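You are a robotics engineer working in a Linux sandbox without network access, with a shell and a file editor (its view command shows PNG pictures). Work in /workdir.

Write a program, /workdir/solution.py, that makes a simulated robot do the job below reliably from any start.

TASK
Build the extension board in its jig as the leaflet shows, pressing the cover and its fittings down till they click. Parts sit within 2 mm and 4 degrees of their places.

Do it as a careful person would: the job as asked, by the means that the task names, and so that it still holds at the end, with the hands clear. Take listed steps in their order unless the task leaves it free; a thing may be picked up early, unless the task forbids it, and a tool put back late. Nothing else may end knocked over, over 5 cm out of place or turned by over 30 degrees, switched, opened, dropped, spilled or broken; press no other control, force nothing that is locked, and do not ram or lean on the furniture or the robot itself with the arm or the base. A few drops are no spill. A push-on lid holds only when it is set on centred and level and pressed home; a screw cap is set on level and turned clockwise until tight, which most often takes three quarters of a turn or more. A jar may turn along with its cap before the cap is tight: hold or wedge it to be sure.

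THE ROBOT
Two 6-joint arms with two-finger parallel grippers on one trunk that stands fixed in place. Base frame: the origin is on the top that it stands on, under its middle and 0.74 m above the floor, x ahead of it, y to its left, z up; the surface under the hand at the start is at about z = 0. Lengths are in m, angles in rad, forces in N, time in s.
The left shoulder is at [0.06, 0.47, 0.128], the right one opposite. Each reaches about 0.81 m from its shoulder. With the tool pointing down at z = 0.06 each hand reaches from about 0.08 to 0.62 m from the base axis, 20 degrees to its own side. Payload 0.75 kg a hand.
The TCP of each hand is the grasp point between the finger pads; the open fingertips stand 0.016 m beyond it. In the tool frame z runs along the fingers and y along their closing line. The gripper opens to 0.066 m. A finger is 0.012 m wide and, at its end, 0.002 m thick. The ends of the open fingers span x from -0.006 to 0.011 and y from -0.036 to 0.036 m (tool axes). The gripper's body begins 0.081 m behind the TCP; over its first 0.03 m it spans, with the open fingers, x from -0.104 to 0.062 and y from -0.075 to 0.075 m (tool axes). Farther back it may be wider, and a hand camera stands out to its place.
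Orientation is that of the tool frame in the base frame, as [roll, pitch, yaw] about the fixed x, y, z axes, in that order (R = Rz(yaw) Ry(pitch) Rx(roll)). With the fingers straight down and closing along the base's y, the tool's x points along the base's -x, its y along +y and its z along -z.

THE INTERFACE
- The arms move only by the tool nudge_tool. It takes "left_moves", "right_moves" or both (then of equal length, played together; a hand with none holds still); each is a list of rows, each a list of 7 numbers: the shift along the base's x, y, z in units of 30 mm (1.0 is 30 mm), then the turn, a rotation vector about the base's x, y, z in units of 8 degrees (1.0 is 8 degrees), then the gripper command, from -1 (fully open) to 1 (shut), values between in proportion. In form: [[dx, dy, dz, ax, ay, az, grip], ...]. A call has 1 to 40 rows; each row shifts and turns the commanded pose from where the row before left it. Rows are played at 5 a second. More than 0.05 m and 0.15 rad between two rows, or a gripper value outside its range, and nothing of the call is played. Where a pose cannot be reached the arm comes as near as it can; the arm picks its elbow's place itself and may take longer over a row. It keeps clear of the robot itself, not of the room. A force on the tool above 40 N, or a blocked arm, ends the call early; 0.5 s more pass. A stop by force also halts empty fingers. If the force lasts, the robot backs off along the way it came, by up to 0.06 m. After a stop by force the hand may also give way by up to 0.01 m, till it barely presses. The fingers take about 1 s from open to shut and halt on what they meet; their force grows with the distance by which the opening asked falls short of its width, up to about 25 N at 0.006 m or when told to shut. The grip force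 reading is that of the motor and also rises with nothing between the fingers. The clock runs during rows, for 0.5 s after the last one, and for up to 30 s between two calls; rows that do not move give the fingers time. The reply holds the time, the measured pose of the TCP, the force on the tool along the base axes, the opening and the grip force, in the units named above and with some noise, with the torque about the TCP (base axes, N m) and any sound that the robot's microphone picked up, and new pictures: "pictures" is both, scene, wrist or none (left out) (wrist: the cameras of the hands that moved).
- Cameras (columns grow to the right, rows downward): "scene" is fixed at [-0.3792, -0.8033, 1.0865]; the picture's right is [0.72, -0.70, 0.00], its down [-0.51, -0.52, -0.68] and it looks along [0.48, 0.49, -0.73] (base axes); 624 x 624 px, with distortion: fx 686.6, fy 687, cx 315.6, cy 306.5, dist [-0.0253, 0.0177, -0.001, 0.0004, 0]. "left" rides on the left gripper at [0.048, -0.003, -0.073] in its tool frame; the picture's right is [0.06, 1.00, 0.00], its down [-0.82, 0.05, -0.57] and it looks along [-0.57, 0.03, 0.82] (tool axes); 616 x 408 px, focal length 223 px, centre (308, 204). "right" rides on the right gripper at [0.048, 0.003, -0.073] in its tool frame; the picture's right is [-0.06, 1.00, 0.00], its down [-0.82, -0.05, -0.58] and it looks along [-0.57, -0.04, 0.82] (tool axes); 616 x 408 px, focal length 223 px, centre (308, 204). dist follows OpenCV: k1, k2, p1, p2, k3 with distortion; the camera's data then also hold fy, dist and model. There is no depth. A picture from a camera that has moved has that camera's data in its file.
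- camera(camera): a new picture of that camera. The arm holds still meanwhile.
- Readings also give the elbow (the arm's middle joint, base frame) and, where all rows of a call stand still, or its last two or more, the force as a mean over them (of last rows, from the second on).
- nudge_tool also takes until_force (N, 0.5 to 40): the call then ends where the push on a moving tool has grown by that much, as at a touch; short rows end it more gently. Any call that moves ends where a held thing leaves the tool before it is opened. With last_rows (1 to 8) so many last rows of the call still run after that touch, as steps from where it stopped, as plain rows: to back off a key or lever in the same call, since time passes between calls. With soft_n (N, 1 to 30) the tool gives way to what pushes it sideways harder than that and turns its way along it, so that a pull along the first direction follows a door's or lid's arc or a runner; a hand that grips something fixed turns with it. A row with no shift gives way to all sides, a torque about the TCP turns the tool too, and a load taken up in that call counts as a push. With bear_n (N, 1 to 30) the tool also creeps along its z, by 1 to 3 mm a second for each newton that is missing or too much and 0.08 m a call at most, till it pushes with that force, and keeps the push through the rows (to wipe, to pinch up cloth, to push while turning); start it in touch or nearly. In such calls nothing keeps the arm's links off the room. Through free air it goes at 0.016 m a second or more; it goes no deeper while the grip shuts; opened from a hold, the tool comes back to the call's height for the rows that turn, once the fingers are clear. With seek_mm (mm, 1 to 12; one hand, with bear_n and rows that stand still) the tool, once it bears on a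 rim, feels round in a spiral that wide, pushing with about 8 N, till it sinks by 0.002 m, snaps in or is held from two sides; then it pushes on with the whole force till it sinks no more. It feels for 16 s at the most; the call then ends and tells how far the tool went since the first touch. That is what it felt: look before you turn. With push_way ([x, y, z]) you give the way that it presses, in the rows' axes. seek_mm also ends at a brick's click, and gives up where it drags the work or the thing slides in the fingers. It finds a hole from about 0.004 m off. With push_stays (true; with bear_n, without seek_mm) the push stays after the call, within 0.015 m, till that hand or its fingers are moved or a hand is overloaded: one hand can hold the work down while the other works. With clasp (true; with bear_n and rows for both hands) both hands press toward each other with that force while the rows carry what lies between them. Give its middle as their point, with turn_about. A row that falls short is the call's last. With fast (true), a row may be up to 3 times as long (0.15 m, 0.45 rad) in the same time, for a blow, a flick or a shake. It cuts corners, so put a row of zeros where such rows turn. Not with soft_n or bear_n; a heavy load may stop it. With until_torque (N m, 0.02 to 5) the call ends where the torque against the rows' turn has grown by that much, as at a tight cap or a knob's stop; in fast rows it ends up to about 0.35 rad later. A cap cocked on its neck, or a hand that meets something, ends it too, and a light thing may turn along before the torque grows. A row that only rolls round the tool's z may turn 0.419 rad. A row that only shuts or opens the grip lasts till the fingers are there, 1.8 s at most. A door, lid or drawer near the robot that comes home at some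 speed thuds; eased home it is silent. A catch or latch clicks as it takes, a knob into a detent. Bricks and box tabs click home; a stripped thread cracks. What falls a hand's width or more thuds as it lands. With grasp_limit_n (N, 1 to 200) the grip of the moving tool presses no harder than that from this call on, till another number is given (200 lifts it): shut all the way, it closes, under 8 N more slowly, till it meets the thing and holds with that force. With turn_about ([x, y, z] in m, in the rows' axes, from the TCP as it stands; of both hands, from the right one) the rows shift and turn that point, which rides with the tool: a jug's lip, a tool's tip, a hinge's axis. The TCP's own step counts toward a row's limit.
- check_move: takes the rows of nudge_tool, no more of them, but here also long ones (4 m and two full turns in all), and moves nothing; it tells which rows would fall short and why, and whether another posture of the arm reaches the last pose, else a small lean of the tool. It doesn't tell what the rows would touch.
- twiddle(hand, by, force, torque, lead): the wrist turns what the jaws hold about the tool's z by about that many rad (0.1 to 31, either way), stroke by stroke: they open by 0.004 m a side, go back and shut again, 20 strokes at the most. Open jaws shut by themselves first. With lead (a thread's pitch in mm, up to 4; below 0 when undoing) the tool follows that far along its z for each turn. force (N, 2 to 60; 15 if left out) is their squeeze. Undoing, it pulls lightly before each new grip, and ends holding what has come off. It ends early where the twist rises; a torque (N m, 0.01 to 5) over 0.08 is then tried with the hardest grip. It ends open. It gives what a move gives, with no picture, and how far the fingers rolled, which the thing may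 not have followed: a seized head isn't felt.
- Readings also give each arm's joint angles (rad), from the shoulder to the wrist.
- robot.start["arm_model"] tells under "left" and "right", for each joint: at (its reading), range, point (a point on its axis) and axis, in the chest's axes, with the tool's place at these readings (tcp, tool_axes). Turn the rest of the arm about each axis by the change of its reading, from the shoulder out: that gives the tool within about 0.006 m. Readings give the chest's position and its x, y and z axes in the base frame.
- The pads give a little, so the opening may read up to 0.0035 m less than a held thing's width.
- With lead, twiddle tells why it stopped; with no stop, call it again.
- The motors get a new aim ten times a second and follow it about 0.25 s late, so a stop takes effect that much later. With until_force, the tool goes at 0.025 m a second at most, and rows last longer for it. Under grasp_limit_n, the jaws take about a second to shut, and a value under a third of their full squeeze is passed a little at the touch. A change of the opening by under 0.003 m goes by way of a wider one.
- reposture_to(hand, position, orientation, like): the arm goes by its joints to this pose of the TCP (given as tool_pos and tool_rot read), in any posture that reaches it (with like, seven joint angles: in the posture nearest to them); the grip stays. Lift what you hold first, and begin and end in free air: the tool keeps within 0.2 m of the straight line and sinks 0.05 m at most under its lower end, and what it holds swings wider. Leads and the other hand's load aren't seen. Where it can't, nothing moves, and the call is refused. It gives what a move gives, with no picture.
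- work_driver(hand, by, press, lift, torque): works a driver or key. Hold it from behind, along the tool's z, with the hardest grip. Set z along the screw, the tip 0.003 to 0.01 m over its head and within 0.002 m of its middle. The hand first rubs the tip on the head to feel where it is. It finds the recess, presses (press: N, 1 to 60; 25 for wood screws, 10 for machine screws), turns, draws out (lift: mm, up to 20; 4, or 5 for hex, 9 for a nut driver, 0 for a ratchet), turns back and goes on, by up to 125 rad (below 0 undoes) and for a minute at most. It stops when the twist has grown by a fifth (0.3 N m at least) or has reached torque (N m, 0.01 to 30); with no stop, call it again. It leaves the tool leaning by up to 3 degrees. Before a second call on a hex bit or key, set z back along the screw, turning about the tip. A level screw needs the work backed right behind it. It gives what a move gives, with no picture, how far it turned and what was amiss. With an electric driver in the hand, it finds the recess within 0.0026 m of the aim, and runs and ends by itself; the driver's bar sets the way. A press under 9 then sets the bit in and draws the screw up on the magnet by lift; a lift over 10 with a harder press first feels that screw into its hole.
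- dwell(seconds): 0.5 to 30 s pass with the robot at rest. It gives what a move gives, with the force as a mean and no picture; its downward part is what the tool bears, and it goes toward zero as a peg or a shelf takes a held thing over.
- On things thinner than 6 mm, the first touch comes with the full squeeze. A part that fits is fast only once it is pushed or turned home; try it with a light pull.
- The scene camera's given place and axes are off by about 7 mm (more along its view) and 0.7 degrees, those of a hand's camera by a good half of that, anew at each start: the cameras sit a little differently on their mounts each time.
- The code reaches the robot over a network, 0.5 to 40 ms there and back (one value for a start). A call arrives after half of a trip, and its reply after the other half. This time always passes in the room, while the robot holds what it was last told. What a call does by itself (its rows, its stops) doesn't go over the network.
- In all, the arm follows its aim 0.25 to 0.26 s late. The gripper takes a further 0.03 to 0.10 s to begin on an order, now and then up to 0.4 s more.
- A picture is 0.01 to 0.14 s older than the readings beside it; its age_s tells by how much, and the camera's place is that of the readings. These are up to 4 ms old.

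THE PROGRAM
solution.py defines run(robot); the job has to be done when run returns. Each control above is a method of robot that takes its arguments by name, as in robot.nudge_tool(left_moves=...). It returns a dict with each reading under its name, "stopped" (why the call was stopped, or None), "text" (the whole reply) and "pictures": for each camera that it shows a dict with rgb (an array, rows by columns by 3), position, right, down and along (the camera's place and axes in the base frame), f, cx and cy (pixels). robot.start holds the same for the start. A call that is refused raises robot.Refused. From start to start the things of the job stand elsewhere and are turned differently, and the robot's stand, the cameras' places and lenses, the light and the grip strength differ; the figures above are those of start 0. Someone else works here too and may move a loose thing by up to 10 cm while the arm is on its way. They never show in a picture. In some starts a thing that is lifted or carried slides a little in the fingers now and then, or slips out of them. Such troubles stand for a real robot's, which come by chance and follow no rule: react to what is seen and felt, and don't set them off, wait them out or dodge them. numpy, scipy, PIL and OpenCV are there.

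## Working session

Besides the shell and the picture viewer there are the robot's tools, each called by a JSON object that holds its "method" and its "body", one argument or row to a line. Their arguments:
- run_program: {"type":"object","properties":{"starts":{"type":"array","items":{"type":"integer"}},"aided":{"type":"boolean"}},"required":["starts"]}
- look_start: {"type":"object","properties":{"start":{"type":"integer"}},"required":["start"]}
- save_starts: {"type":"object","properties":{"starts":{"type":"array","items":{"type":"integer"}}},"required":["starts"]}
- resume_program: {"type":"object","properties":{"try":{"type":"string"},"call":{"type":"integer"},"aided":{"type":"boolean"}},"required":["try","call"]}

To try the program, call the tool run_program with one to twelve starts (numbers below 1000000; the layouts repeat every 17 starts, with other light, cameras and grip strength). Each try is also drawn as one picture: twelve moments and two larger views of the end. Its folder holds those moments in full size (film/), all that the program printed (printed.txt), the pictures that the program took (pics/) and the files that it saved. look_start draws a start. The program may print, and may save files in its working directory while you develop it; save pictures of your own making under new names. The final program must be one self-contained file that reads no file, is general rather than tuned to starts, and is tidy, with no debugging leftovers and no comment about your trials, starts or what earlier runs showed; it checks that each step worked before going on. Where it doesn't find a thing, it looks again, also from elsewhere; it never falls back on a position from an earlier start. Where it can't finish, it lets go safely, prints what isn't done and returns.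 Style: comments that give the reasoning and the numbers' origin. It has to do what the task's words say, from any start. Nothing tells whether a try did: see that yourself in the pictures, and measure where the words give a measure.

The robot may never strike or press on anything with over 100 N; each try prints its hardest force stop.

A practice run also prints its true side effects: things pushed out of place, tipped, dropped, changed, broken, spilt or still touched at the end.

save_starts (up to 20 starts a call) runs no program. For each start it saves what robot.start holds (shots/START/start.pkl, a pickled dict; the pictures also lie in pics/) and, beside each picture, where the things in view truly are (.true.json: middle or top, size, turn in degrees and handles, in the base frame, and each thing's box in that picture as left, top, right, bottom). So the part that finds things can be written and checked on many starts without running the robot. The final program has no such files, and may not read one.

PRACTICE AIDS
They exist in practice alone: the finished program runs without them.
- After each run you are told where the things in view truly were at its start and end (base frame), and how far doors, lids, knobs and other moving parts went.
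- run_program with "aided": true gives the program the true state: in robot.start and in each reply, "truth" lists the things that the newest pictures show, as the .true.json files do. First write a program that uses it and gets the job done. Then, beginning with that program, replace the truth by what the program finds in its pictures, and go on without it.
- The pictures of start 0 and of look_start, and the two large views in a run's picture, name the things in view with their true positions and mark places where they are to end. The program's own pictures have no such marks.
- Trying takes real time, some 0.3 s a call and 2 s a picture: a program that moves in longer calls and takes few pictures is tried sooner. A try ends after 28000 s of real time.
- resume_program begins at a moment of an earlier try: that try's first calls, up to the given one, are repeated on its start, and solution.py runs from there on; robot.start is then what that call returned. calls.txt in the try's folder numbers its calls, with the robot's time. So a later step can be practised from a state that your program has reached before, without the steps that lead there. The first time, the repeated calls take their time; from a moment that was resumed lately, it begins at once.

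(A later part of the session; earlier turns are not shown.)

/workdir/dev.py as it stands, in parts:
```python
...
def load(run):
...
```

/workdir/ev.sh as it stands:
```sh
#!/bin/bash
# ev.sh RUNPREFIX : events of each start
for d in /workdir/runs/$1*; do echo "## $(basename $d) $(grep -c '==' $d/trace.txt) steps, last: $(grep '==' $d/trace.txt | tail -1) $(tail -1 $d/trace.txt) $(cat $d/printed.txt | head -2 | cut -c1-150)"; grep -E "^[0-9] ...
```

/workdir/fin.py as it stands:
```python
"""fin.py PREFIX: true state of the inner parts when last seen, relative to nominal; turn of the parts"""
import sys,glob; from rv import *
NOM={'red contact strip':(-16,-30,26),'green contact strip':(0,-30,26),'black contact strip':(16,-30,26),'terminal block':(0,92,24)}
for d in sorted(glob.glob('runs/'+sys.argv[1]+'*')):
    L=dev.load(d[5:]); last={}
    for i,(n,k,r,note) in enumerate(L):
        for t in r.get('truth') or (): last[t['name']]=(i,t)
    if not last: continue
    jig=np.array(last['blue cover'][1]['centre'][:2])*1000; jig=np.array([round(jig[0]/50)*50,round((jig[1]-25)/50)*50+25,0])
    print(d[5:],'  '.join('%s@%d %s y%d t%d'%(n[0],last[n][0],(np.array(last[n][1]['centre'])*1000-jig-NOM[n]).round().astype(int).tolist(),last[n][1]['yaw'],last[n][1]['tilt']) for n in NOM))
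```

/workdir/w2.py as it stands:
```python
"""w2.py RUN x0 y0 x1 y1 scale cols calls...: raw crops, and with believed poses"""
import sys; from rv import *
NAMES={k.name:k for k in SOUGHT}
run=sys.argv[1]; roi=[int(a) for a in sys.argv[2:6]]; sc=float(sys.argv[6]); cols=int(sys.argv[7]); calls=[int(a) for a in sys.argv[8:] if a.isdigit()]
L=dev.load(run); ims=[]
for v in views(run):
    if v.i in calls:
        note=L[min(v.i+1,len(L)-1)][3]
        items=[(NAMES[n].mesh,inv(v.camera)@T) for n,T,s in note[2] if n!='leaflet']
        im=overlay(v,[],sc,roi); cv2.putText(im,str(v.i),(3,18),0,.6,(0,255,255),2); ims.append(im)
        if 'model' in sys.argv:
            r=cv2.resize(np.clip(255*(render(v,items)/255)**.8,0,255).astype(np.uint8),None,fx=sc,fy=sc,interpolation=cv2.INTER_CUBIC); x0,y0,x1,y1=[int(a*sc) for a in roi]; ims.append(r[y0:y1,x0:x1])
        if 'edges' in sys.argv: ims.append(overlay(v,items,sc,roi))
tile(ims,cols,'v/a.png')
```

```bash
cd /workdir && export OMP_NUM_THREADS=1 && bash ev.sh 036 30 "adrift\|EV seek\|EV slid" && python fin.py 036
```

```text
## 036_start110 15 steps, last: 358 == end 868.00 359 end 94.13 
12 lost black strip -0.06 0.46 [343.5 -239.6 5.0]
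## 036_start111 16 steps, last: 365 == end 934.40 366 end 105.28 
140 EV setback cover descend the fingers do not get down beside the cover
## 036_start112 15 steps, last: 371 == end 910.50 372 end 87.29 
## 036_start113 16 steps, last: 342 == end 856.60 343 end 93.91 
103 lost terminal block -0.60 1.00 [387.4 267.5 0.0]
103 EV setback terminal block hover the terminal block is not where it was
## 036_start114 15 steps, last: 377 == end 916.90 378 end 103.06 
## 036_start115 15 steps, last: 362 == end 908.80 363 end 91.28 
## 036_start116 15 steps, last: 360 == end 901.30 361 end 91.47 
## 036_start117 16 steps, last: 388 == end 1046.10 389 end 130.49 
26 lost to overlap pilot lens [76.3 317.4 0.0]
214 lost socket -0.59 1.00 [284.4 -472.0 0.0]
214 EV setback socket hover the socket is not where it was
## 036_start118 15 steps, last: 358 == end 881.10 359 end 91.11 
## 036_start119 15 steps, last: 194 == end 163.70 195 end 91.09 Stopped because the fingers do not get down beside the black strip. Not built in: black strip, terminal block, cover, socket, socket, socket, socket, 
86 EV setback black strip descend the fingers do not get down beside the black strip
97 EV setback black strip descend the fingers do not get down beside the black strip
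108 EV setback black strip descend the fingers do not get down beside the black strip
123 EV setback black strip descend the fingers do not get down beside the black strip
136 EV setback black strip descend the fingers do not get down beside the black strip
147 EV setback black strip descend the fingers do not get down beside the black strip
158 EV setback black strip descend the fingers do not get down beside the black strip
170 EV setback black strip descend the fingers do not get down beside the black strip
182 EV setback black strip descend the fingers do not get down beside the black strip
194 EV setback black strip descend the fingers do not get down beside the black strip
## 036_start120 15 steps, last: 349 == end 845.10 350 end 87.70 
272 lost to overlap pilot lens [485.8 426.7 0.0]
## 036_start121 15 steps, last: 392 == end 929.20 393 end 83.15 
036_start110 r@359 [0, 1, 0] y-90 t0  g@359 [-1, 1, 0] y-90 t0  b@359 [0, 1, 0] y-90 t0  t@359 [0, 1, 0] y-90 t0
036_start111 r@366 [0, 1, 0] y-90 t0  g@366 [0, 0, 0] y-90 t0  b@366 [0, 1, 0] y-90 t0  t@366 [1, 0, 0] y-90 t0
036_start112 r@372 [0, 0, 0] y-90 t0  g@372 [0, 1, 0] y-90 t0  b@372 [0, 1, 0] y-90 t0  t@372 [0, 0, 0] y-90 t0
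036_start113 r@343 [0, 1, 0] y-90 t0  g@343 [0, 1, 0] y90 t0  b@343 [0, 0, 0] y-90 t0  t@343 [1, 0, 0] y90 t0
036_start114 r@378 [0, 1, 0] y-90 t0  g@378 [0, 1, 0] y-90 t0  b@378 [0, 0, 0] y-90 t0  t@378 [0, 1, 0] y90 t0
036_start115 r@363 [0, 0, 0] y-90 t0  g@363 [0, 0, 0] y-90 t0  b@363 [-1, 0, 0] y-90 t0  t@363 [-1, 0, 0] y90 t0
036_start116 r@361 [1, 1, 0] y-90 t0  g@361 [0, 1, 0] y90 t0  b@361 [0, 0, 0] y-90 t0  t@361 [1, 1, 0] y90 t0
036_start117 r@389 [0, 0, 0] y-90 t0  g@299 [0, 0, 0] y-90 t0  b@389 [0, 0, 0] y-90 t0  t@389 [1, 0, 0] y90 t0
036_start118 r@359 [0, 0, 0] y-90 t0  g@359 [0, 0, 0] y-90 t0  b@359 [0, 0, 0] y-90 t0  t@359 [0, 0, 0] y-90 t0
036_start119 r@195 [-101, 1, 0] y-90 t0  g@195 [-101, 1, 0] y-90 t0  b@195 [-152, -350, -14] y-87 t0  t@195 [-237, -24, -14] y57 t0
036_start120 r@350 [0, 1, 0] y-90 t0  g@350 [1, 0, 0] y90 t0  b@350 [1, 1, 0] y-90 t0  t@350 [1, 1, 0] y-90 t0
036_start121 r@393 [0, 1, 0] y-90 t0  g@393 [0, 1, 0] y-90 t0  b@393 [0, 0, 0] y-90 t0  t@393 [0, 0, 0] y-90 t0
```

```bash
cd /workdir && awk '$1>=84 && $1<=125' runs/036_start119/trace.txt | cut -c1-200
```

```text
86 EV setback black strip descend the fingers do not get down beside the black strip
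86 == black strip 163.70
88 reject fuse holder 0 0.64 0.15 44 1.01 [163.7 -504.9 0.0]
89 reg 0.51 3344 [-0.7 0.6 0.3 -0.1 0.1 0.0]
89 board 0.52 2958 [0.5 -0.1 -0.0 -0.1 0.0 -0.1]
89 seat red strip 0.53 0.54 562 [0.2 1.0 0.6] [-0.1 -0.6 -0.4 0.2 0.1 0.0] [-0.2 -0.3 -0.4 1.9 0.0 -0.1]
89 truth [-2.7 0.3 0.3 0.0 0.0 0.2]
90 reg 0.51 3100 [-0.4 0.2 0.3 -0.1 0.0 0.0]
90 board 0.57 2465 [0.5 -0.2 -0.0 -0.2 0.1 -0.2]
90 seat green strip 0.58 0.55 616 [0.1 0.8 0.9] [0.0 -0.4 -0.5 0.2 0.2 -0.2] [-0.0 -0.3 -0.5 1.0 0.2 -0.2]
90 truth [-2.6 0.4 0.3 0.1 0.0 0.3]
90 plan black strip right 19.02 20 [213.4 -406.1 0.0] [-34.8 0.0 -28.4 46.6 0.0 -173.9] [267.5 -54.4 14.1]
91 fit black strip 0 0.65 0.48 508 17.09 [214.2 -405.3 0.0]
91 reject fuse holder 0 0.60 0.27 43 1.76 [164.0 -505.0 0.0]
91 plan black strip right 13.68 20 [213.7 -405.6 0.0] [-34.8 0.0 -28.4 46.6 0.0 -173.9] [267.5 -54.4 14.1]
92 fit black strip 0 0.67 0.44 582 22.32 [213.2 -405.7 0.0]
92 reject fuse holder 0 0.68 0.16 64 1.27 [164.5 -502.0 0.0]
92 plan black strip right 16.46 20 [213.6 -405.9 0.0] [-34.8 0.0 -28.4 46.6 0.0 -173.9] [267.5 -54.4 14.1]
93 home [1.0 -1.2 -1.9] 0.29
94 home [0.3 0.2 -0.8] 0.04
97 EV setback black strip descend the fingers do not get down beside the black strip
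97 == black strip 163.70
99 reject fuse holder 0 0.63 0.27 45 1.80 [163.6 -505.1 0.0]
100 reg 0.50 3298 [-0.4 0.3 0.2 0.1 0.0 0.1]
100 board 0.54 2884 [0.5 -0.2 0.0 -0.2 0.1 -0.2]
100 seat red strip 0.54 0.54 570 [0.2 0.8 0.6] [-0.2 -0.4 -0.2 0.2 0.2 -0.1] [-0.2 -0.3 -0.3 1.5 0.1 -0.1]
100 truth [-2.6 0.3 0.3 0.1 0.0 0.1]
101 reg 0.48 3139 [-0.4 0.2 0.2 -0.1 -0.0 -0.0]
101 board 0.54 2478 [0.5 -0.4 -0.0 -0.2 0.1 -0.2]
101 seat green strip 0.55 0.55 624 [0.2 0.6 0.6] [0.1 -0.2 -0.3 0.1 0.1 -0.1] [0.1 0.1 -0.3 1.8 0.1 -0.1]
101 truth [-2.6 0.3 0.4 0.1 0.0 0.3]
101 plan black strip right 20.08 20 [213.6 -405.9 0.0] [-34.8 0.0 -28.4 46.6 0.0 -173.9] [267.5 -54.3 14.1]
102 fit black strip 0 0.62 0.46 485 27.34 [213.9 -405.1 0.0]
102 reject fuse holder 0 0.64 0.15 41 0.97 [163.9 -505.6 0.0]
102 plan black strip right 17.20 20 [213.7 -405.6 0.0] [-34.8 0.0 -28.4 46.6 0.0 -173.9] [267.5 -54.3 14.1]
103 fit black strip 0 0.65 0.39 643 31.18 [213.5 -405.6 0.0]
103 reject fuse holder 0 0.70 0.17 64 1.40 [164.4 -502.5 0.0]
103 plan black strip right 19.49 20 [213.6 -406.1 0.0] [-34.8 0.0 -28.4 46.6 0.0 -173.9] [267.5 -54.3 14.1]
104 home [-0.1 -1.7 -0.6] 0.08
105 home [0.4 -0.6 -0.4] 0.32
108 EV setback black strip descend the fingers do not get down beside the black strip
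108 == black strip 163.70
110 reject fuse holder 0 0.63 0.14 44 0.96 [164.0 -505.4 0.0]
111 reg 0.53 3282 [-0.4 0.3 0.2 -0.0 0.0 -0.0]
111 board 0.52 2882 [0.6 -0.4 0.0 -0.1 0.1 -0.3]
111 seat red strip 0.53 0.52 568 [0.3 1.2 0.5] [-0.1 -0.4 -0.3 0.2 0.2 -0.0] [-0.3 -0.2 -0.4 2.1 0.0 0.1]
111 truth [-2.6 0.2 0.3 0.2 0.0 0.1]
112 reg 0.52 3113 [-0.5 0.5 0.3 0.0 0.1 0.0]
112 board 0.58 2427 [0.6 -0.7 -0.1 -0.2 0.1 -0.3]
112 seat green strip 0.54 0.55 617 [0.2 0.6 0.7] [-0.1 -0.0 -0.2 0.1 0.2 -0.2] [-0.1 0.1 -0.2 1.4 0.2 -0.3]
112 truth [-2.7 0.2 0.5 0.1 0.0 0.2]
112 plan black strip right 26.35 20 [213.7 -406.0 -0.0] [-40.1 0.0 -32.3 0.0 -36.0 0.0] [267.6 -54.2 14.0]
114 fit strip stand 0 0.72 0.39 516 56.74 [288.3 -364.9 0.0]
114 fit black strip 0 0.71 0.39 300 33.68 [214.0 -406.2 0.0]
114 reject fuse holder 0 0.53 0.25 45 1.69 [162.7 -427.2 0.0]
114 plan black strip right 23.33 24 [214.0 -406.1 0.0] [-40.1 0.0 -32.3 0.0 -36.0 0.0] [267.6 -54.2 14.0]
115 fit black strip 0 0.71 0.36 404 36.35 [213.9 -406.7 0.0]
115 reject fuse holder 0 0.55 0.11 65 0.92 [165.5 -427.9 0.0]
115 plan black strip right 30.94 24 [213.9 -406.6 0.0] [-34.8 0.0 -28.4 46.6 0.0 -173.9] [267.6 -54.2 14.0]
116 fit strip stand 0 0.53 0.38 330 63.72 [284.0 -363.2 0.0]
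116 fit black strip 0 0.64 0.46 438 41.18 [213.9 -405.8 0.0]
116 reject fuse holder 0 0.57 0.16 41 1.01 [164.0 -505.2 0.0]
116 plan black strip right 20.72 20 [213.8 -405.4 0.0] [-40.1 0.0 -32.3 0.0 -36.0 0.0] [267.6 -54.2 14.0]
117 fit strip stand 0 0.70 0.40 543 73.05 [286.4 -364.8 0.0]
117 fit black strip 0 0.68 0.42 308 44.00 [214.1 -407.0 0.0]
117 reject fuse holder 0 0.57 0.25 44 1.66 [163.3 -427.0 0.0]
117 plan black strip right 19.93 24 [214.6 -406.3 0.0] [-40.1 0.0 -32.3 0.0 -36.0 0.0] [267.6 -54.2 14.0]
118 fit black strip 0 0.70 0.34 415 46.55 [213.5 -405.9 0.0]
118 reject fuse holder 0 0.59 0.07 68 0.56 [167.9 -429.7 0.0]
118 plan black strip right 29.73 24 [214.0 -406.7 -0.0] [-40.1 0.0 -32.3 0.0 -36.0 0.0] [267.6 -54.2 14.0]
120 home [0.8 -0.7 0.4] 0.19
121 home [-0.7 0.1 0.1] 0.27
123 EV setback black strip descend the fingers do not get down beside the black strip
123 == black strip 163.70
125 reject fuse holder 0 0.64 0.13 47 0.93 [166.9 -491.3 0.0]
```

```bash
cd /workdir && export OMP_NUM_THREADS=1 && cat lg.py; python lg.py 036_start119 78 98; for r in runs/*_start17 runs/*_start34 runs/*_start51 runs/*_start68 runs/*_start0; do [ -f $r/trace.txt ] && echo $r && grep "plan black strip" $r/trace.txt | tail -1 | cut -c1-150; done
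```

```text
"""lg.py RUN from to [name]: readings per call"""
import sys; from rv import *
L=dev.load(sys.argv[1]); nm=sys.argv[4] if len(sys.argv)>4 else None
for i in range(int(sys.argv[2]),int(sys.argv[3])+1):
    n,k,r,note=L[i]; h='left' if 'left_moves' in k else 'right'; rows=np.array(k[h+'_moves'])
    P=np.array(r[h+'_tool_pos'])*1000
    ts=[(t['centre'],t['yaw'],t['tilt']) for t in r.get('truth') or () if nm and nm in t['name']]
    ts=ts and min(ts,key=lambda t:np.linalg.norm(1000*np.array(t[0])-P))
    print(i,note[1],len(rows),(rows[:,:3].sum(0)*30).round(1),P.round(1),r[h+'_contact_force'],round(r[h+'_finger_gap']*1000,1),r.get('heard') or '',ts or '')
78 open 3 [0. 0. 0.] [249.8 -51.7  40.4] [0.4, 1.4, 3.4] 23.8  
79 verify 4 [ 1.3  5.2 39. ] [249.2 -51.6  63.8] [0.0, -0.5, -4.7] 23.8  
80 verify 21 [ 24.1 -11.9  -8.3] [273.2 -56.2  70.8] [-2.7, -2.8, 0.6] 66.1  
81 hover 23 [ -58.2 -386.1    9. ] [ 215.2 -440.8   84.5] [1.0, 1.2, 3.9] 23.5  
82 close 7 [ -1.6   0.2 -42.1] [ 214.4 -441.4   42.5] [0.6, 1.7, 3.4] 19.6  
83 descend 8 [-0.8  0.6 -4.1] [ 214.  -441.6   38.7] [1.2, -0.4, 2.9] 19.6  
84 descend 7 [-0.  0. -8.] [ 213.9 -441.8   30.6] [1.4, 1.2, 3.9] 19.6  
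85 descend 5 [-0.   0.  -4.8] [ 213.7 -441.9   30.5] [0.7, -0.2, 2.9] 19.6  
86 descend 4 [ 0.  -0.  -3.5] [ 213.5 -442.    30.4] [1.2, -0.3, 2.8] 19.6  
87 recover 6 [ 3.2  3.7 54. ] [ 214.  -441.1   80.2] [-0.4, -0.4, -4.7] 19.6  
88 recover 1 [0. 0. 0.] [ 214.1 -441.1   80.3] [0.5, -0.5, -4.2] 19.6  
89 verify 23 [ 39.7 384.5   0.5] [257.6 -58.   76.9] [-6.5, -7.8, -0.4] 66.1  
90 verify 3 [20.2 -1.3 -1.5] [275.  -59.1  76.2] [-8.0, -8.6, 0.1] 66.1  
91 hover 23 [ -63.8 -387.4    3.6] [ 213.4 -442.7   86.6] [0.0, 0.2, 2.8] 20.7  
92 close 7 [  0.3   0.4 -42.7] [ 214.  -441.1   44.1] [1.5, 0.4, 3.2] 20.7  
93 descend 8 [-0.5  0.9 -4.6] [ 213.3 -440.6   40.2] [1.6, 0.4, 3.8] 20.7  
94 descend 8 [ 0.7 -0.8 -1.3] [ 214.  -441.9   39.1] [2.0, -0.5, 3.3] 20.7  
95 descend 7 [-0. -0. -8.] [ 213.5 -441.    31. ] [1.1, 0.0, 2.7] 20.7  
96 descend 5 [ 0.   0.  -5.3] [ 213.3 -441.1   30.9] [0.8, 0.7, 2.7] 20.7  
97 descend 3 [ 0.   0.  -2.9] [ 213.2 -441.2   30.8] [1.6, -0.1, 3.1] 20.7  
98 recover 6 [ 2.7  4.7 53.8] [ 211.4 -440.4   80.1] [-0.1, -0.7, -4.2] 20.7  
runs/012_start17
runs/017_start17
runs/021_start17
90 plan black strip right -0.70 20 [214.4 -404.6 0.0] [-42.0 0.0 -30.0 -0.0 -0.0 -180.0] [267.5 -56.2 14.0]
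runs/022_start17
75 plan black strip right -0.71 20 [215.1 -404.2 0.0] [-42.0 0.0 -30.0 -0.0 -0.0 -180.0] [266.6 -55.5 14.0]
runs/027_start34
96 plan black strip right 1.24 15 [214.1 -404.3 0.0] [-51.6 0.0 -30.0 0.0 6.0 0.0] [266.2 -55.8 14.0]
runs/029_start51
82 plan black strip right 1.14 15 [214.3 -404.5 0.0] [-51.6 0.0 -30.0 0.0 6.0 0.0] [266.6 -55.1 14.3]
runs/031_start68
129 plan black strip right 0.93 15 [215.3 -405.8 0.0] [-51.6 0.0 -30.0 0.0 6.0 0.0] [267.7 -54.1 14.3]
```

```bash
cd /workdir && export OMP_NUM_THREADS=1 && python - <<'E'
import pickle
L=pickle.load(open('runs/036_start119/log.pkl','rb'))
for i in (83,84,85,86,95,96,97,121,122,123):
    print(i,L[i][2]['text'][:330].replace('\n',' | '))
    print('   ',L[i][2]['right_joint angles'],L[i][2]['right_tool_rot'])
E
cat z31.py; python w2.py 036_start119 0 0 616 408 1 2 81 82 91 92 model
```

```text
83 time: 267.3 | left_tool_pos: [0.2871, 0.4808, 0.1974] | left_tool_rot: [3.136, 0.0, 3.074] | left_contact_force: [0.4, 0.1, 0.0] | left_torque: [-0.01, -0.02, 0.05] | left_finger_gap: 0.0661 | left_grasp_force: 0.1 | left_joint angles: [-0.042, -0.431, 0.0, 2.098, -0.005, 1.475, -0.112] | left_elbow: [-0.0111, 0.4669, 0.4249] | right_tool_pos: [0
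    [0.716, -0.215, 0.0, 2.621, -0.461, 1.117, -0.632] [-3.14, -0.525, -1.511]
84 time: 269.2 | left_tool_pos: [0.2871, 0.4808, 0.1974] | left_tool_rot: [3.136, 0.0, 3.074] | left_contact_force: [0.1, -0.4, -0.3] | left_torque: [0.01, 0.0, 0.07] | left_finger_gap: 0.0661 | left_grasp_force: 0.0 | left_joint angles: [-0.042, -0.431, 0.0, 2.098, -0.005, 1.475, -0.112] | left_elbow: [-0.0111, 0.4669, 0.4249] | right_tool_pos: [0.
    [0.717, -0.185, 0.0, 2.632, -0.469, 1.082, -0.611] [-3.138, -0.525, -1.51]
85 time: 270.7 | left_tool_pos: [0.2871, 0.4808, 0.1974] | left_tool_rot: [3.136, 0.0, 3.074] | left_contact_force: [-0.1, -0.7, -0.1] | left_torque: [0.01, 0.01, 0.04] | left_finger_gap: 0.0661 | left_grasp_force: 0.1 | left_joint angles: [-0.042, -0.431, 0.0, 2.098, -0.005, 1.475, -0.112] | left_elbow: [-0.0111, 0.4669, 0.4249] | right_tool_pos: [
    [0.717, -0.185, 0.0, 2.632, -0.469, 1.082, -0.611] [-3.14, -0.525, -1.51]
86 time: 272.0 | left_tool_pos: [0.2871, 0.4808, 0.1974] | left_tool_rot: [3.136, 0.0, 3.074] | left_contact_force: [-0.3, -0.2, 0.2] | left_torque: [0.0, -0.03, 0.03] | left_finger_gap: 0.0661 | left_grasp_force: 0.0 | left_joint angles: [-0.042, -0.431, 0.0, 2.098, -0.005, 1.475, -0.112] | left_elbow: [-0.0111, 0.4669, 0.4249] | right_tool_pos: [0
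    [0.717, -0.185, 0.0, 2.632, -0.469, 1.082, -0.611] [-3.14, -0.527, -1.51]
95 time: 297.4 | left_tool_pos: [0.2872, 0.4808, 0.1972] | left_tool_rot: [3.136, 0.0, 3.074] | left_contact_force: [0.7, -0.9, -0.3] | left_torque: [0.02, -0.03, 0.02] | left_finger_gap: 0.0661 | left_grasp_force: 0.1 | left_joint angles: [-0.044, -0.431, 0.0, 2.098, -0.005, 1.475, -0.112] | left_elbow: [-0.0111, 0.4669, 0.4249] | right_tool_pos: [
    [0.721, -0.185, 0.0, 2.63, -0.468, 1.086, -0.614] [3.142, -0.527, -1.504]
96 time: 299.0 | left_tool_pos: [0.2872, 0.4808, 0.1972] | left_tool_rot: [3.136, 0.0, 3.074] | left_contact_force: [0.1, -0.7, 0.2] | left_torque: [0.01, 0.04, 0.01] | left_finger_gap: 0.0661 | left_grasp_force: 0.1 | left_joint angles: [-0.044, -0.431, 0.0, 2.098, -0.005, 1.475, -0.112] | left_elbow: [-0.0111, 0.4669, 0.4249] | right_tool_pos: [0.
    [0.721, -0.185, 0.0, 2.632, -0.468, 1.086, -0.613] [3.142, -0.527, -1.504]
97 time: 300.1 | left_tool_pos: [0.2872, 0.4808, 0.1972] | left_tool_rot: [3.136, 0.0, 3.074] | left_contact_force: [-1.6, 0.1, 0.3] | left_torque: [-0.02, 0.03, 0.03] | left_finger_gap: 0.0661 | left_grasp_force: 0.0 | left_joint angles: [-0.044, -0.431, 0.0, 2.098, -0.005, 1.475, -0.112] | left_elbow: [-0.0111, 0.4669, 0.4249] | right_tool_pos: [0
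    [0.721, -0.185, 0.0, 2.632, -0.468, 1.084, -0.613] [3.142, -0.527, -1.504]
121 time: 381.8 | left_tool_pos: [0.2872, 0.4808, 0.1973] | left_tool_rot: [3.136, 0.0, 3.072] | left_contact_force: [-0.1, -0.6, -0.6] | left_torque: [0.0, -0.01, -0.01] | left_finger_gap: 0.0661 | left_grasp_force: 0.2 | left_joint angles: [-0.044, -0.431, 0.0, 2.098, -0.005, 1.475, -0.112] | left_elbow: [-0.0111, 0.4669, 0.4249] | right_tool_pos: 
    [0.752, -0.164, 0.0, 2.606, -0.511, 1.18, 2.58] [3.136, 0.626, 1.627]
122 time: 383.8 | left_tool_pos: [0.2872, 0.4808, 0.1973] | left_tool_rot: [3.136, 0.0, 3.072] | left_contact_force: [-1.1, -0.3, 0.2] | left_torque: [0.01, -0.01, 0.0] | left_finger_gap: 0.0661 | left_grasp_force: 0.0 | left_joint angles: [-0.044, -0.431, 0.0, 2.098, -0.005, 1.475, -0.112] | left_elbow: [-0.0111, 0.4669, 0.4249] | right_tool_pos: [0
    [0.754, -0.14, 0.0, 2.615, -0.52, 1.15, 2.595] [3.136, 0.625, 1.63]
123 time: 385.5 | left_tool_pos: [0.2872, 0.4808, 0.1973] | left_tool_rot: [3.136, 0.0, 3.072] | left_contact_force: [0.4, -0.1, 0.0] | left_torque: [-0.03, -0.02, 0.01] | left_finger_gap: 0.0661 | left_grasp_force: 0.0 | left_joint angles: [-0.044, -0.431, 0.0, 2.098, -0.005, 1.475, -0.112] | left_elbow: [-0.0111, 0.4669, 0.4249] | right_tool_pos: [
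    [0.754, -0.14, 0.0, 2.615, -0.52, 1.15, 2.595] [3.137, 0.627, 1.632]
"""cost of taking parts near the column, for several radii of the shunned space"""
from rp import *
import h_room as H, k_job as K, pickle
L=dev.load('034_start75'); arms=arms_of(L); rng=np.random.default_rng(0)
room=Room(); jig=Thing(rests_of(JIG)[0],flat(250,0,0,-np.pi/2)); room.things=[jig]
for kind in (TERMINAL,SOCKET,LENS,STRIPS['green']):
  place=[p for k,p in STEPS if k is kind][0]
  for d in ((120,135) if kind is not SOCKET else (130,145)) if kind.radius<50 else (150,):
    Ts=[flat(60+d*np.cos(a),470+d*np.sin(a),0,rng.uniform(0,6.28) if kind.radius<50 else a+np.pi/2+rng.uniform(-.4,.4)) for a in rng.uniform(-1.5,0,8)]
    for r in (79,83,87):
        H.SHUNNED=((65, 470, 109, 78), (60, 470, r, 195)); out=[]
        for T in Ts:
            t=Thing(rests_of(kind)[0],T); out.append(plan_transfer(arms[:1],t,[jig.T@place@s for s in kind.symmetries],room.obstacles()).cost)
        print(kind.name,d,r,np.round(out,1))
```

View /workdir/v/a.png

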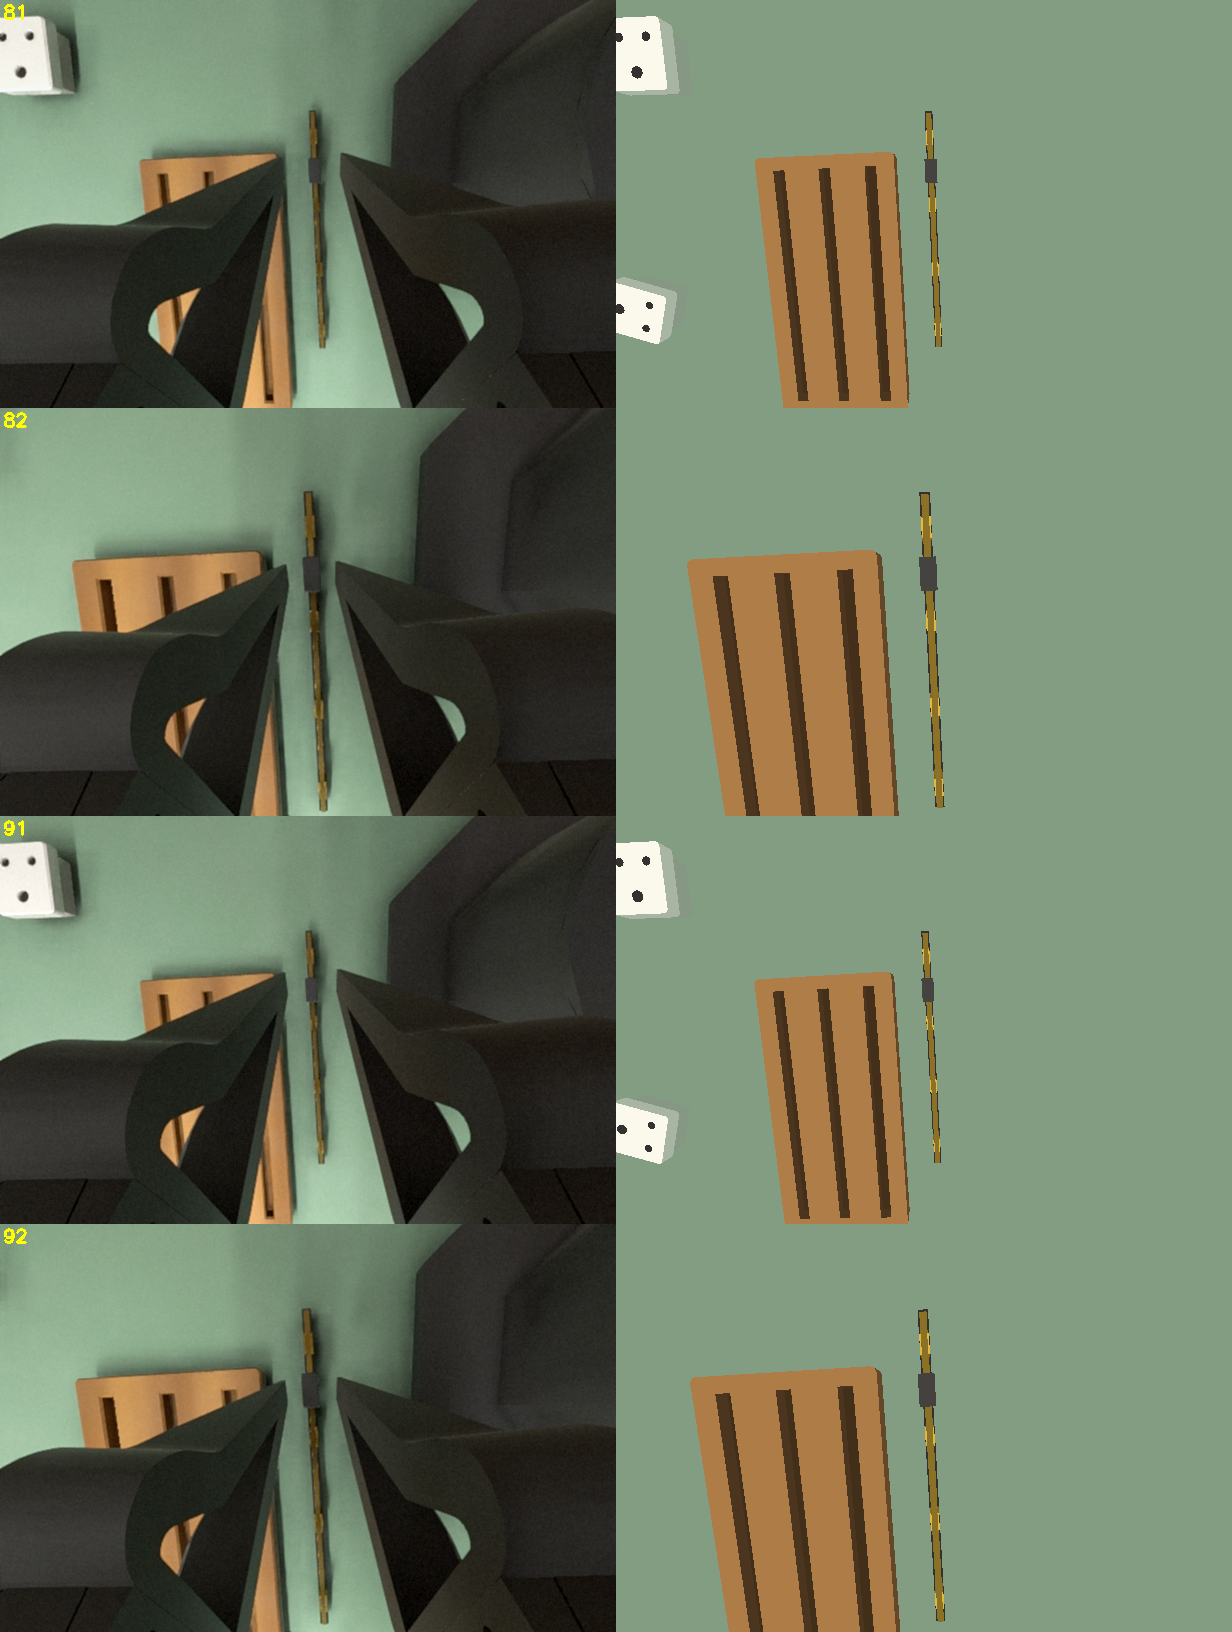

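```bash
cd /workdir && export OMP_NUM_THREADS=1 && python - <<'E'
import pickle
L=pickle.load(open('runs/036_start119/log.pkl','rb'))
for i in (83,84,85,86,95,96,97,121,122,123,135,136):
    print(i,[l[:200] for l in L[i][2]['text'].split('\n') if 'reach' in l or 'stop' in l])
print(L[0][2]['arm_model']['right'])
E
cat src/e_kinematics.py
```

```text
83 []
84 []
85 []
86 []
95 []
96 []
97 []
121 []
122 []
123 []
135 []
136 []
{'at': [0.65589, -0.07802, 0.0, 1.4481, -0.00052, 1.79071, 0.6524], 'range': [[-3.05433, 3.05433], [-1.81514, 1.22173], [0.0, 0.0], [0.03491, 3.10669], [-3.05433, 3.05433], [-1.8326, 2.19911], [-3.05433, 3.05433]], 'point': [[0.06, -0.47, -0.048], [0.06, -0.47, 0.0], [0.06, -0.47, 0.0], [0.0885, -0.4481, 0.3038], [0.2438, -0.3285, 0.3436], [0.3215, -0.2688, 0.3636], [0.3199, -0.27, 0.2588]], 'axis': [[0.0, 0.0, 1.0], [-0.6099, 0.7925, 0.0], [0.0, 0.0, 0.0], [-0.6099, 0.7925, 0.0], [0.7766, 0.5977, 0.1993], [-0.6098, 0.7925, -0.0004], [-0.015, -0.0121, -0.9998]], 'slides': [False, False, False, False, False, False, False], 'tcp': [0.3186, -0.2712, 0.1639], 'tool_axes': [[-0.9999, -0.0026, 0.0142], [-0.0027, 0.9999, -0.0121], [-0.0142, -0.0121, -0.9998]]}
from d_vision import *
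#<
# ---------------------------------------------------------------------------------------------
# Kinematics, with the lengths and ranges of robot.start["arm_model"]. Joint angles count from the
# upright arm, about the axes below, so that both arms share one model.
# ---------------------------------------------------------------------------------------------

X, Y, Z = np.eye(3)
UPPER_ARM, FOREARM, HAND = np.array([59.5, 0, 300]), 300, 199.7
CHAIN = ((Z, 0 * Z), (Y, UPPER_ARM), (Y, FOREARM * Z), (Z, 0 * Z), (Y, 0 * Z), (Z, HAND * Z))
# The true ranges less a margin for the sag. The wrist is kept bent, clear of its singular posture.
LOWEST = np.array([-2.9, -1.7, 0.4, -1.5, 0.15, -2.98])
HIGHEST = np.array([2.9, 1.15, 3.03, 1.5, 2.14, 2.98])
DOWN = np.diag([-1.0, 1, -1])  # fingers straight down, closing along y


def forward(shoulder, q, screws=None):
    """The tool's pose. A list given as `screws` receives each joint's twist in the base frame."""
    place, turn = shoulder, np.eye(3)
    for (axis, link), angle in zip(CHAIN, q):
        if screws is not None:
            screws.append(np.r_[np.cross(place, turn @ axis), turn @ axis])
        turn = turn @ rot(axis * angle)
        place = place + turn @ link
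    return pose(place, turn)


def inverse(shoulder, T):
    """The joint angles for a tool pose, elbow up. Out of reach, the elbow comes out straight."""
    x, y, height = T[:3, 3] - HAND * T[:3, 2] - shoulder
    upper, offset = np.linalg.norm(UPPER_ARM), np.arctan2(UPPER_ARM[0], UPPER_ARM[2])
    cosine = (x * x + y * y + height ** 2 - upper ** 2 - FOREARM ** 2) / (2 * upper * FOREARM)
    bend, waist = np.arccos(np.clip(cosine, -1, 1)), np.arctan2(y, x)
    lean = (np.arctan2(np.hypot(x, y), height)
            - np.arctan2(FOREARM * np.sin(bend), upper + FOREARM * np.cos(bend)))
    M = rot(-Y * (lean + bend)) @ rot(-Z * waist) @ T[:3, :3]
    return np.array([waist, lean - offset, bend + offset, np.arctan2(M[1, 2], M[0, 2]),
                     np.arccos(np.clip(M[2, 2], -1, 1)), np.arctan2(M[2, 1], -M[2, 0])])
```

```bash
cd /workdir && export OMP_NUM_THREADS=1 && grep -l "check_move" *.py old/* 2>/dev/null | head; cp solution.py old/dev_036.py; cat > solution.py <<'E'
def run(robot):
    for d in (6,8,9,10,11,12,13,14,16,20):
        r=robot.check_move(right_moves=[[0,0,-d/30,0,0,0,0.4]])
        print(d,{k:v for k,v in r.items() if k!='text'} if d==20 else '',r['text'][:300])
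    r=robot.check_move(right_moves=[[0,0,-1/30,0,0,0,0.4]]*20)
    print(r['text'][:600])
E
```

```text
e36.py
solution.py
old/final_032.py
```

{"method": "resume_program", "body": {
  "try": "036_start119",
  "call": 83,
  "aided": true
}}

```text
start 119: the program ran to its end; ended at 267 s after 11 calls; force stops 0; side effects: none; picture: runs/037_start119/film.png
truly, at the start (base frame, m): white lower shell middle [0.281, 0.282, 0.011], turned -90.0 degrees; red contact strip middle [0.29, -0.361, 0.017], turned -87.0 degrees; green contact strip middle [0.322, -0.359, 0.017], turned -87.0 degrees; black contact strip middle [0.214, -0.405, 0.012], turned -87.0 degrees; terminal block middle [0.113, 0.043, 0.01], turned 57.0 degrees; blue cover middle [0.371, -0.031, 0.014], turned 99.0 degrees; socket insert middle [0.413, -0.527, 0.01], turned 1.0 degrees; socket insert middle [0.033, -0.188, 0.01], turned 9.0 degrees; socket insert middle [0.436, -0.344, 0.01], turned -104.0 degrees; socket insert middle [0.568, -0.358, 0.01], turned -127.0 degrees; switch module middle [0.214, 0.3, 0.011], turned -31.0 degrees; fuse holder middle [0.408, 0.237, 0.011], turned 43.0 degrees; pilot lens middle [0.401, 0.491, 0.01], turned -99.0 degrees; leaflet middle [0.565, -0.043, 0.133], turned -90.0 degrees; strip stand middle [0.29, -0.361, 0.006], turned -87.0 degrees; small parts stand middle [0.355, 0.345, 0.007], turned -90.0 degrees
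truly, at the end (base frame, m): white lower shell middle [0.25, -0.023, 0.021], turned -90.0 degrees; red contact strip middle [0.233, -0.054, 0.026], turned -90.0 degrees; green contact strip middle [0.249, -0.054, 0.026], turned -90.0 degrees; black contact strip middle [0.214, -0.405, 0.012], turned -87.0 degrees; blue cover middle [0.371, -0.031, 0.014], turned 99.0 degrees; socket insert middle [0.413, -0.527, 0.01], turned 1.0 degrees; socket insert middle [0.033, -0.188, 0.01], turned 9.0 degrees; socket insert middle [0.436, -0.344, 0.01], turned -104.0 degrees; socket insert middle [0.568, -0.358, 0.01], turned -127.0 degrees; switch module middle [0.214, 0.3, 0.011], turned -31.0 degrees; fuse holder middle [0.408, 0.237, 0.011], turned 43.0 degrees; pilot lens middle [0.401, 0.491, 0.01], turned -99.0 degrees; strip stand middle [0.287, -0.362, 0.006], turned -87.0 degrees; small parts stand middle [0.355, 0.345, 0.007], turned -90.0 degrees
192, 0.14, -0.087] rad about the base axes)", 'truth': [{'name': 'white lower shell', 'centre': [0.25, -0.023, 0.021], 'size': [0.265, 0.058, 0.022], 'yaw': -90.0, 'tilt': 0, 'foot_top_z': [0.01, 0.032]}, {'name': 'red contact strip', 'centre': [0.233, -0.054, 0.026], 'size': [0.176, 0.008, 0.023], 'yaw': -90.0, 'tilt': 0, 'foot_top_z': [0.014, 0.037]}, {'name': 'green contact strip', 'centre': [0.249, -0.054, 0.026], 'size': [0.176, 0.008, 0.023], 'yaw': -90.0, 'tilt': 0, 'foot_top_z': [0.014, 0.037]}, {'name': 'black contact strip', 'centre': [0.214, -0.405, 0.012], 'size': [0.176, 0.008, 0.023], 'yaw': -87.0, 'tilt': 0, 'foot_top_z': [0.0, 0.023]}, {'name': 'terminal block', 'centre': [0.113, 0.043, 0.01], 'size': [0.018, 0.032, 0.019], 'yaw': 57.0, 'tilt': 0, 'foot_top_z': [0.0, 0.019]}, {'name': 'blue cover', 'centre':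 [0.371, -0.031, 0.014], 'size': [0.262, 0.058, 0.028], 'yaw': 99.0, 'tilt': 0, 'foot_top_z': [0.0, 0.028]}, {'name': 'socket insert', 'centre': [0.413, -0.527, 0.01], 'size': [0.04, 0.046, 0.019], 'yaw': 1.0, 'tilt': 0, 'foot_top_z': [0.0, 0.019]}, {'name': 'socket insert', 'centre': [0.033, -0.188, 0.01], 'size': [0.04, 0.046, 0.019], 'yaw': 9.0, 'tilt': 0, 'foot_top_z': [0.0, 0.019]}, {'name': 'socket insert', 'centre': [0.436, -0.344, 0.01], 'size': [0.04, 0.046, 0.019], 'yaw': -104.0, 'tilt': 0, 'foot_top_z': [0.0, 0.019]}, {'name': 'socket insert', 'centre': [0.568, -0.358, 0.01], 'size': [0.04, 0.046, 0.019], 'yaw': -127.0, 'tilt': 0, 'foot_top_z': [0.0, 0.019]}, {'name': 'switch module', 'centre': [0.214, 0.3, 0.011], 'size': [0.019, 0.028, 0.022], 'yaw': -31.0, 'tilt': 0, 'foot_top_z': [0.0, 0.022]}, {'name': 'fuse holder', 'centre': [0.408, 0.237, 0.011], 'size': [0.014, 0.014, 0.021], 'yaw': 43.0, 'tilt': 0, 'foot_top_z': [0.0, 0.021]}, {'name': 'pilot lens', 'centre': [0.401, 0.491, 0.01], 'size': [0.012, 0.012, 0.02], 'yaw': -99.0, 'tilt': 0, 'foot_top_z': [0.0, 0.021]}, {'name': 'strip stand', 'centre': [0.287, -0.362, 0.006], 'size': [0.2, 0.1, 0.012], 'yaw': -87.0, 'tilt': 0, 'foot_top_z': [0.0, 0.012]}, {'name': 'small parts stand', 'centre': [0.355, 0.345, 0.007], 'size': [0.09, 0.04, 0.014], 'yaw': -90.0, 'tilt': 0, 'foot_top_z': [0.0, 0.014]}], 'pictures': {}} right hand would fall short: row 1 (row 1: the arm would meet the robot's body; short by 0.012 m and 0.0 rad; no clear posture reaches the last pose from here; it does with the tool turned by [-0.192, 0.14, -0.087] rad about the base axes)
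every row is in reach
```

```bash
cd /workdir && cut -c1-260 runs/037_start119/printed.txt; grep -n "check_move" old/final_032.py; sed -n 1,40p e36.py | cut -c1-200; grep -rl check_move runs/*/calls.txt | head
```

```text
6  every row is in reach
8  every row is in reach
9  every row is in reach
10  every row is in reach
11  right hand would fall short: row 1 (row 1: the arm would meet the robot's body; short by 0.004 m and 0.0 rad; no clear posture reaches the last pose from here; it does with the tool turned by [-0.192, 0.14, -0.087] rad about the base axes)
12  right hand would fall short: row 1 (row 1: the arm would meet the robot's body; short by 0.004 m and 0.0 rad; no clear posture reaches the last pose from here; it does with the tool turned by [-0.192, 0.14, -0.087] rad about the base axes)
13  right hand would fall short: row 1 (row 1: the arm would meet the robot's body; short by 0.006 m and 0.0 rad; no clear posture reaches the last pose from here; it does with the tool turned by [-0.192, 0.14, -0.087] rad about the base axes)
14  right hand would fall short: row 1 (row 1: the arm would meet the robot's body; short by 0.006 m and 0.0 rad; no clear posture reaches the last pose from here; it does with the tool turned by [-0.192, 0.14, -0.087] rad about the base axes)
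16  right hand would fall short: row 1 (row 1: the arm would meet the robot's body; short by 0.009 m and 0.0 rad; no clear posture reaches the last pose from here; it does with the tool turned by [-0.192, 0.14, -0.087] rad about the base axes)
20 {'stopped': None, 'right hand would fall short': "row 1 (row 1: the arm would meet the robot's body; short by 0.012 m and 0.0 rad; no clear posture reaches the last pose from here; it does with the tool turned by [-0.192, 0.14, -0.087] rad about the base ax
every row is in reach
962:# The robot itself keeps its hands out of this space round each column, as check_move tells.
from ed import *
sub('f_arm.py',"""        stuck = 0
        for tries in range(9):""","""        excess = []
        for tries in range(9):""")
sub('f_arm.py',"""            stuck = stuck + 1 if miss[2] < -2.5 else 0
            if stuck == 3:
""","""            excess.append(-miss[2])
            if tries > 1 and min(excess[-3:]) > max(2.5, excess[-3] - 2.5):  # too high, and getting no lower
""")
sub('h_room.py',"""# The robot itself keeps its hands out of this space round each column's foot, as check_move tells.
SHUNNED = ((65, 470, 109, 78), (65, -470, 109, 78))""","""# The robot itself keeps its hands out of this space round each column, as check_move tells.
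SHUNNED = ((65, 470, 109, 78), (60, 470, 79, 195), (65, -470, 109, 78), (60, -470, 79, 195))""")
runs/023_start22/calls.txt
runs/025_start26/calls.txt
runs/026_start26/calls.txt
runs/037_start119/calls.txt
```

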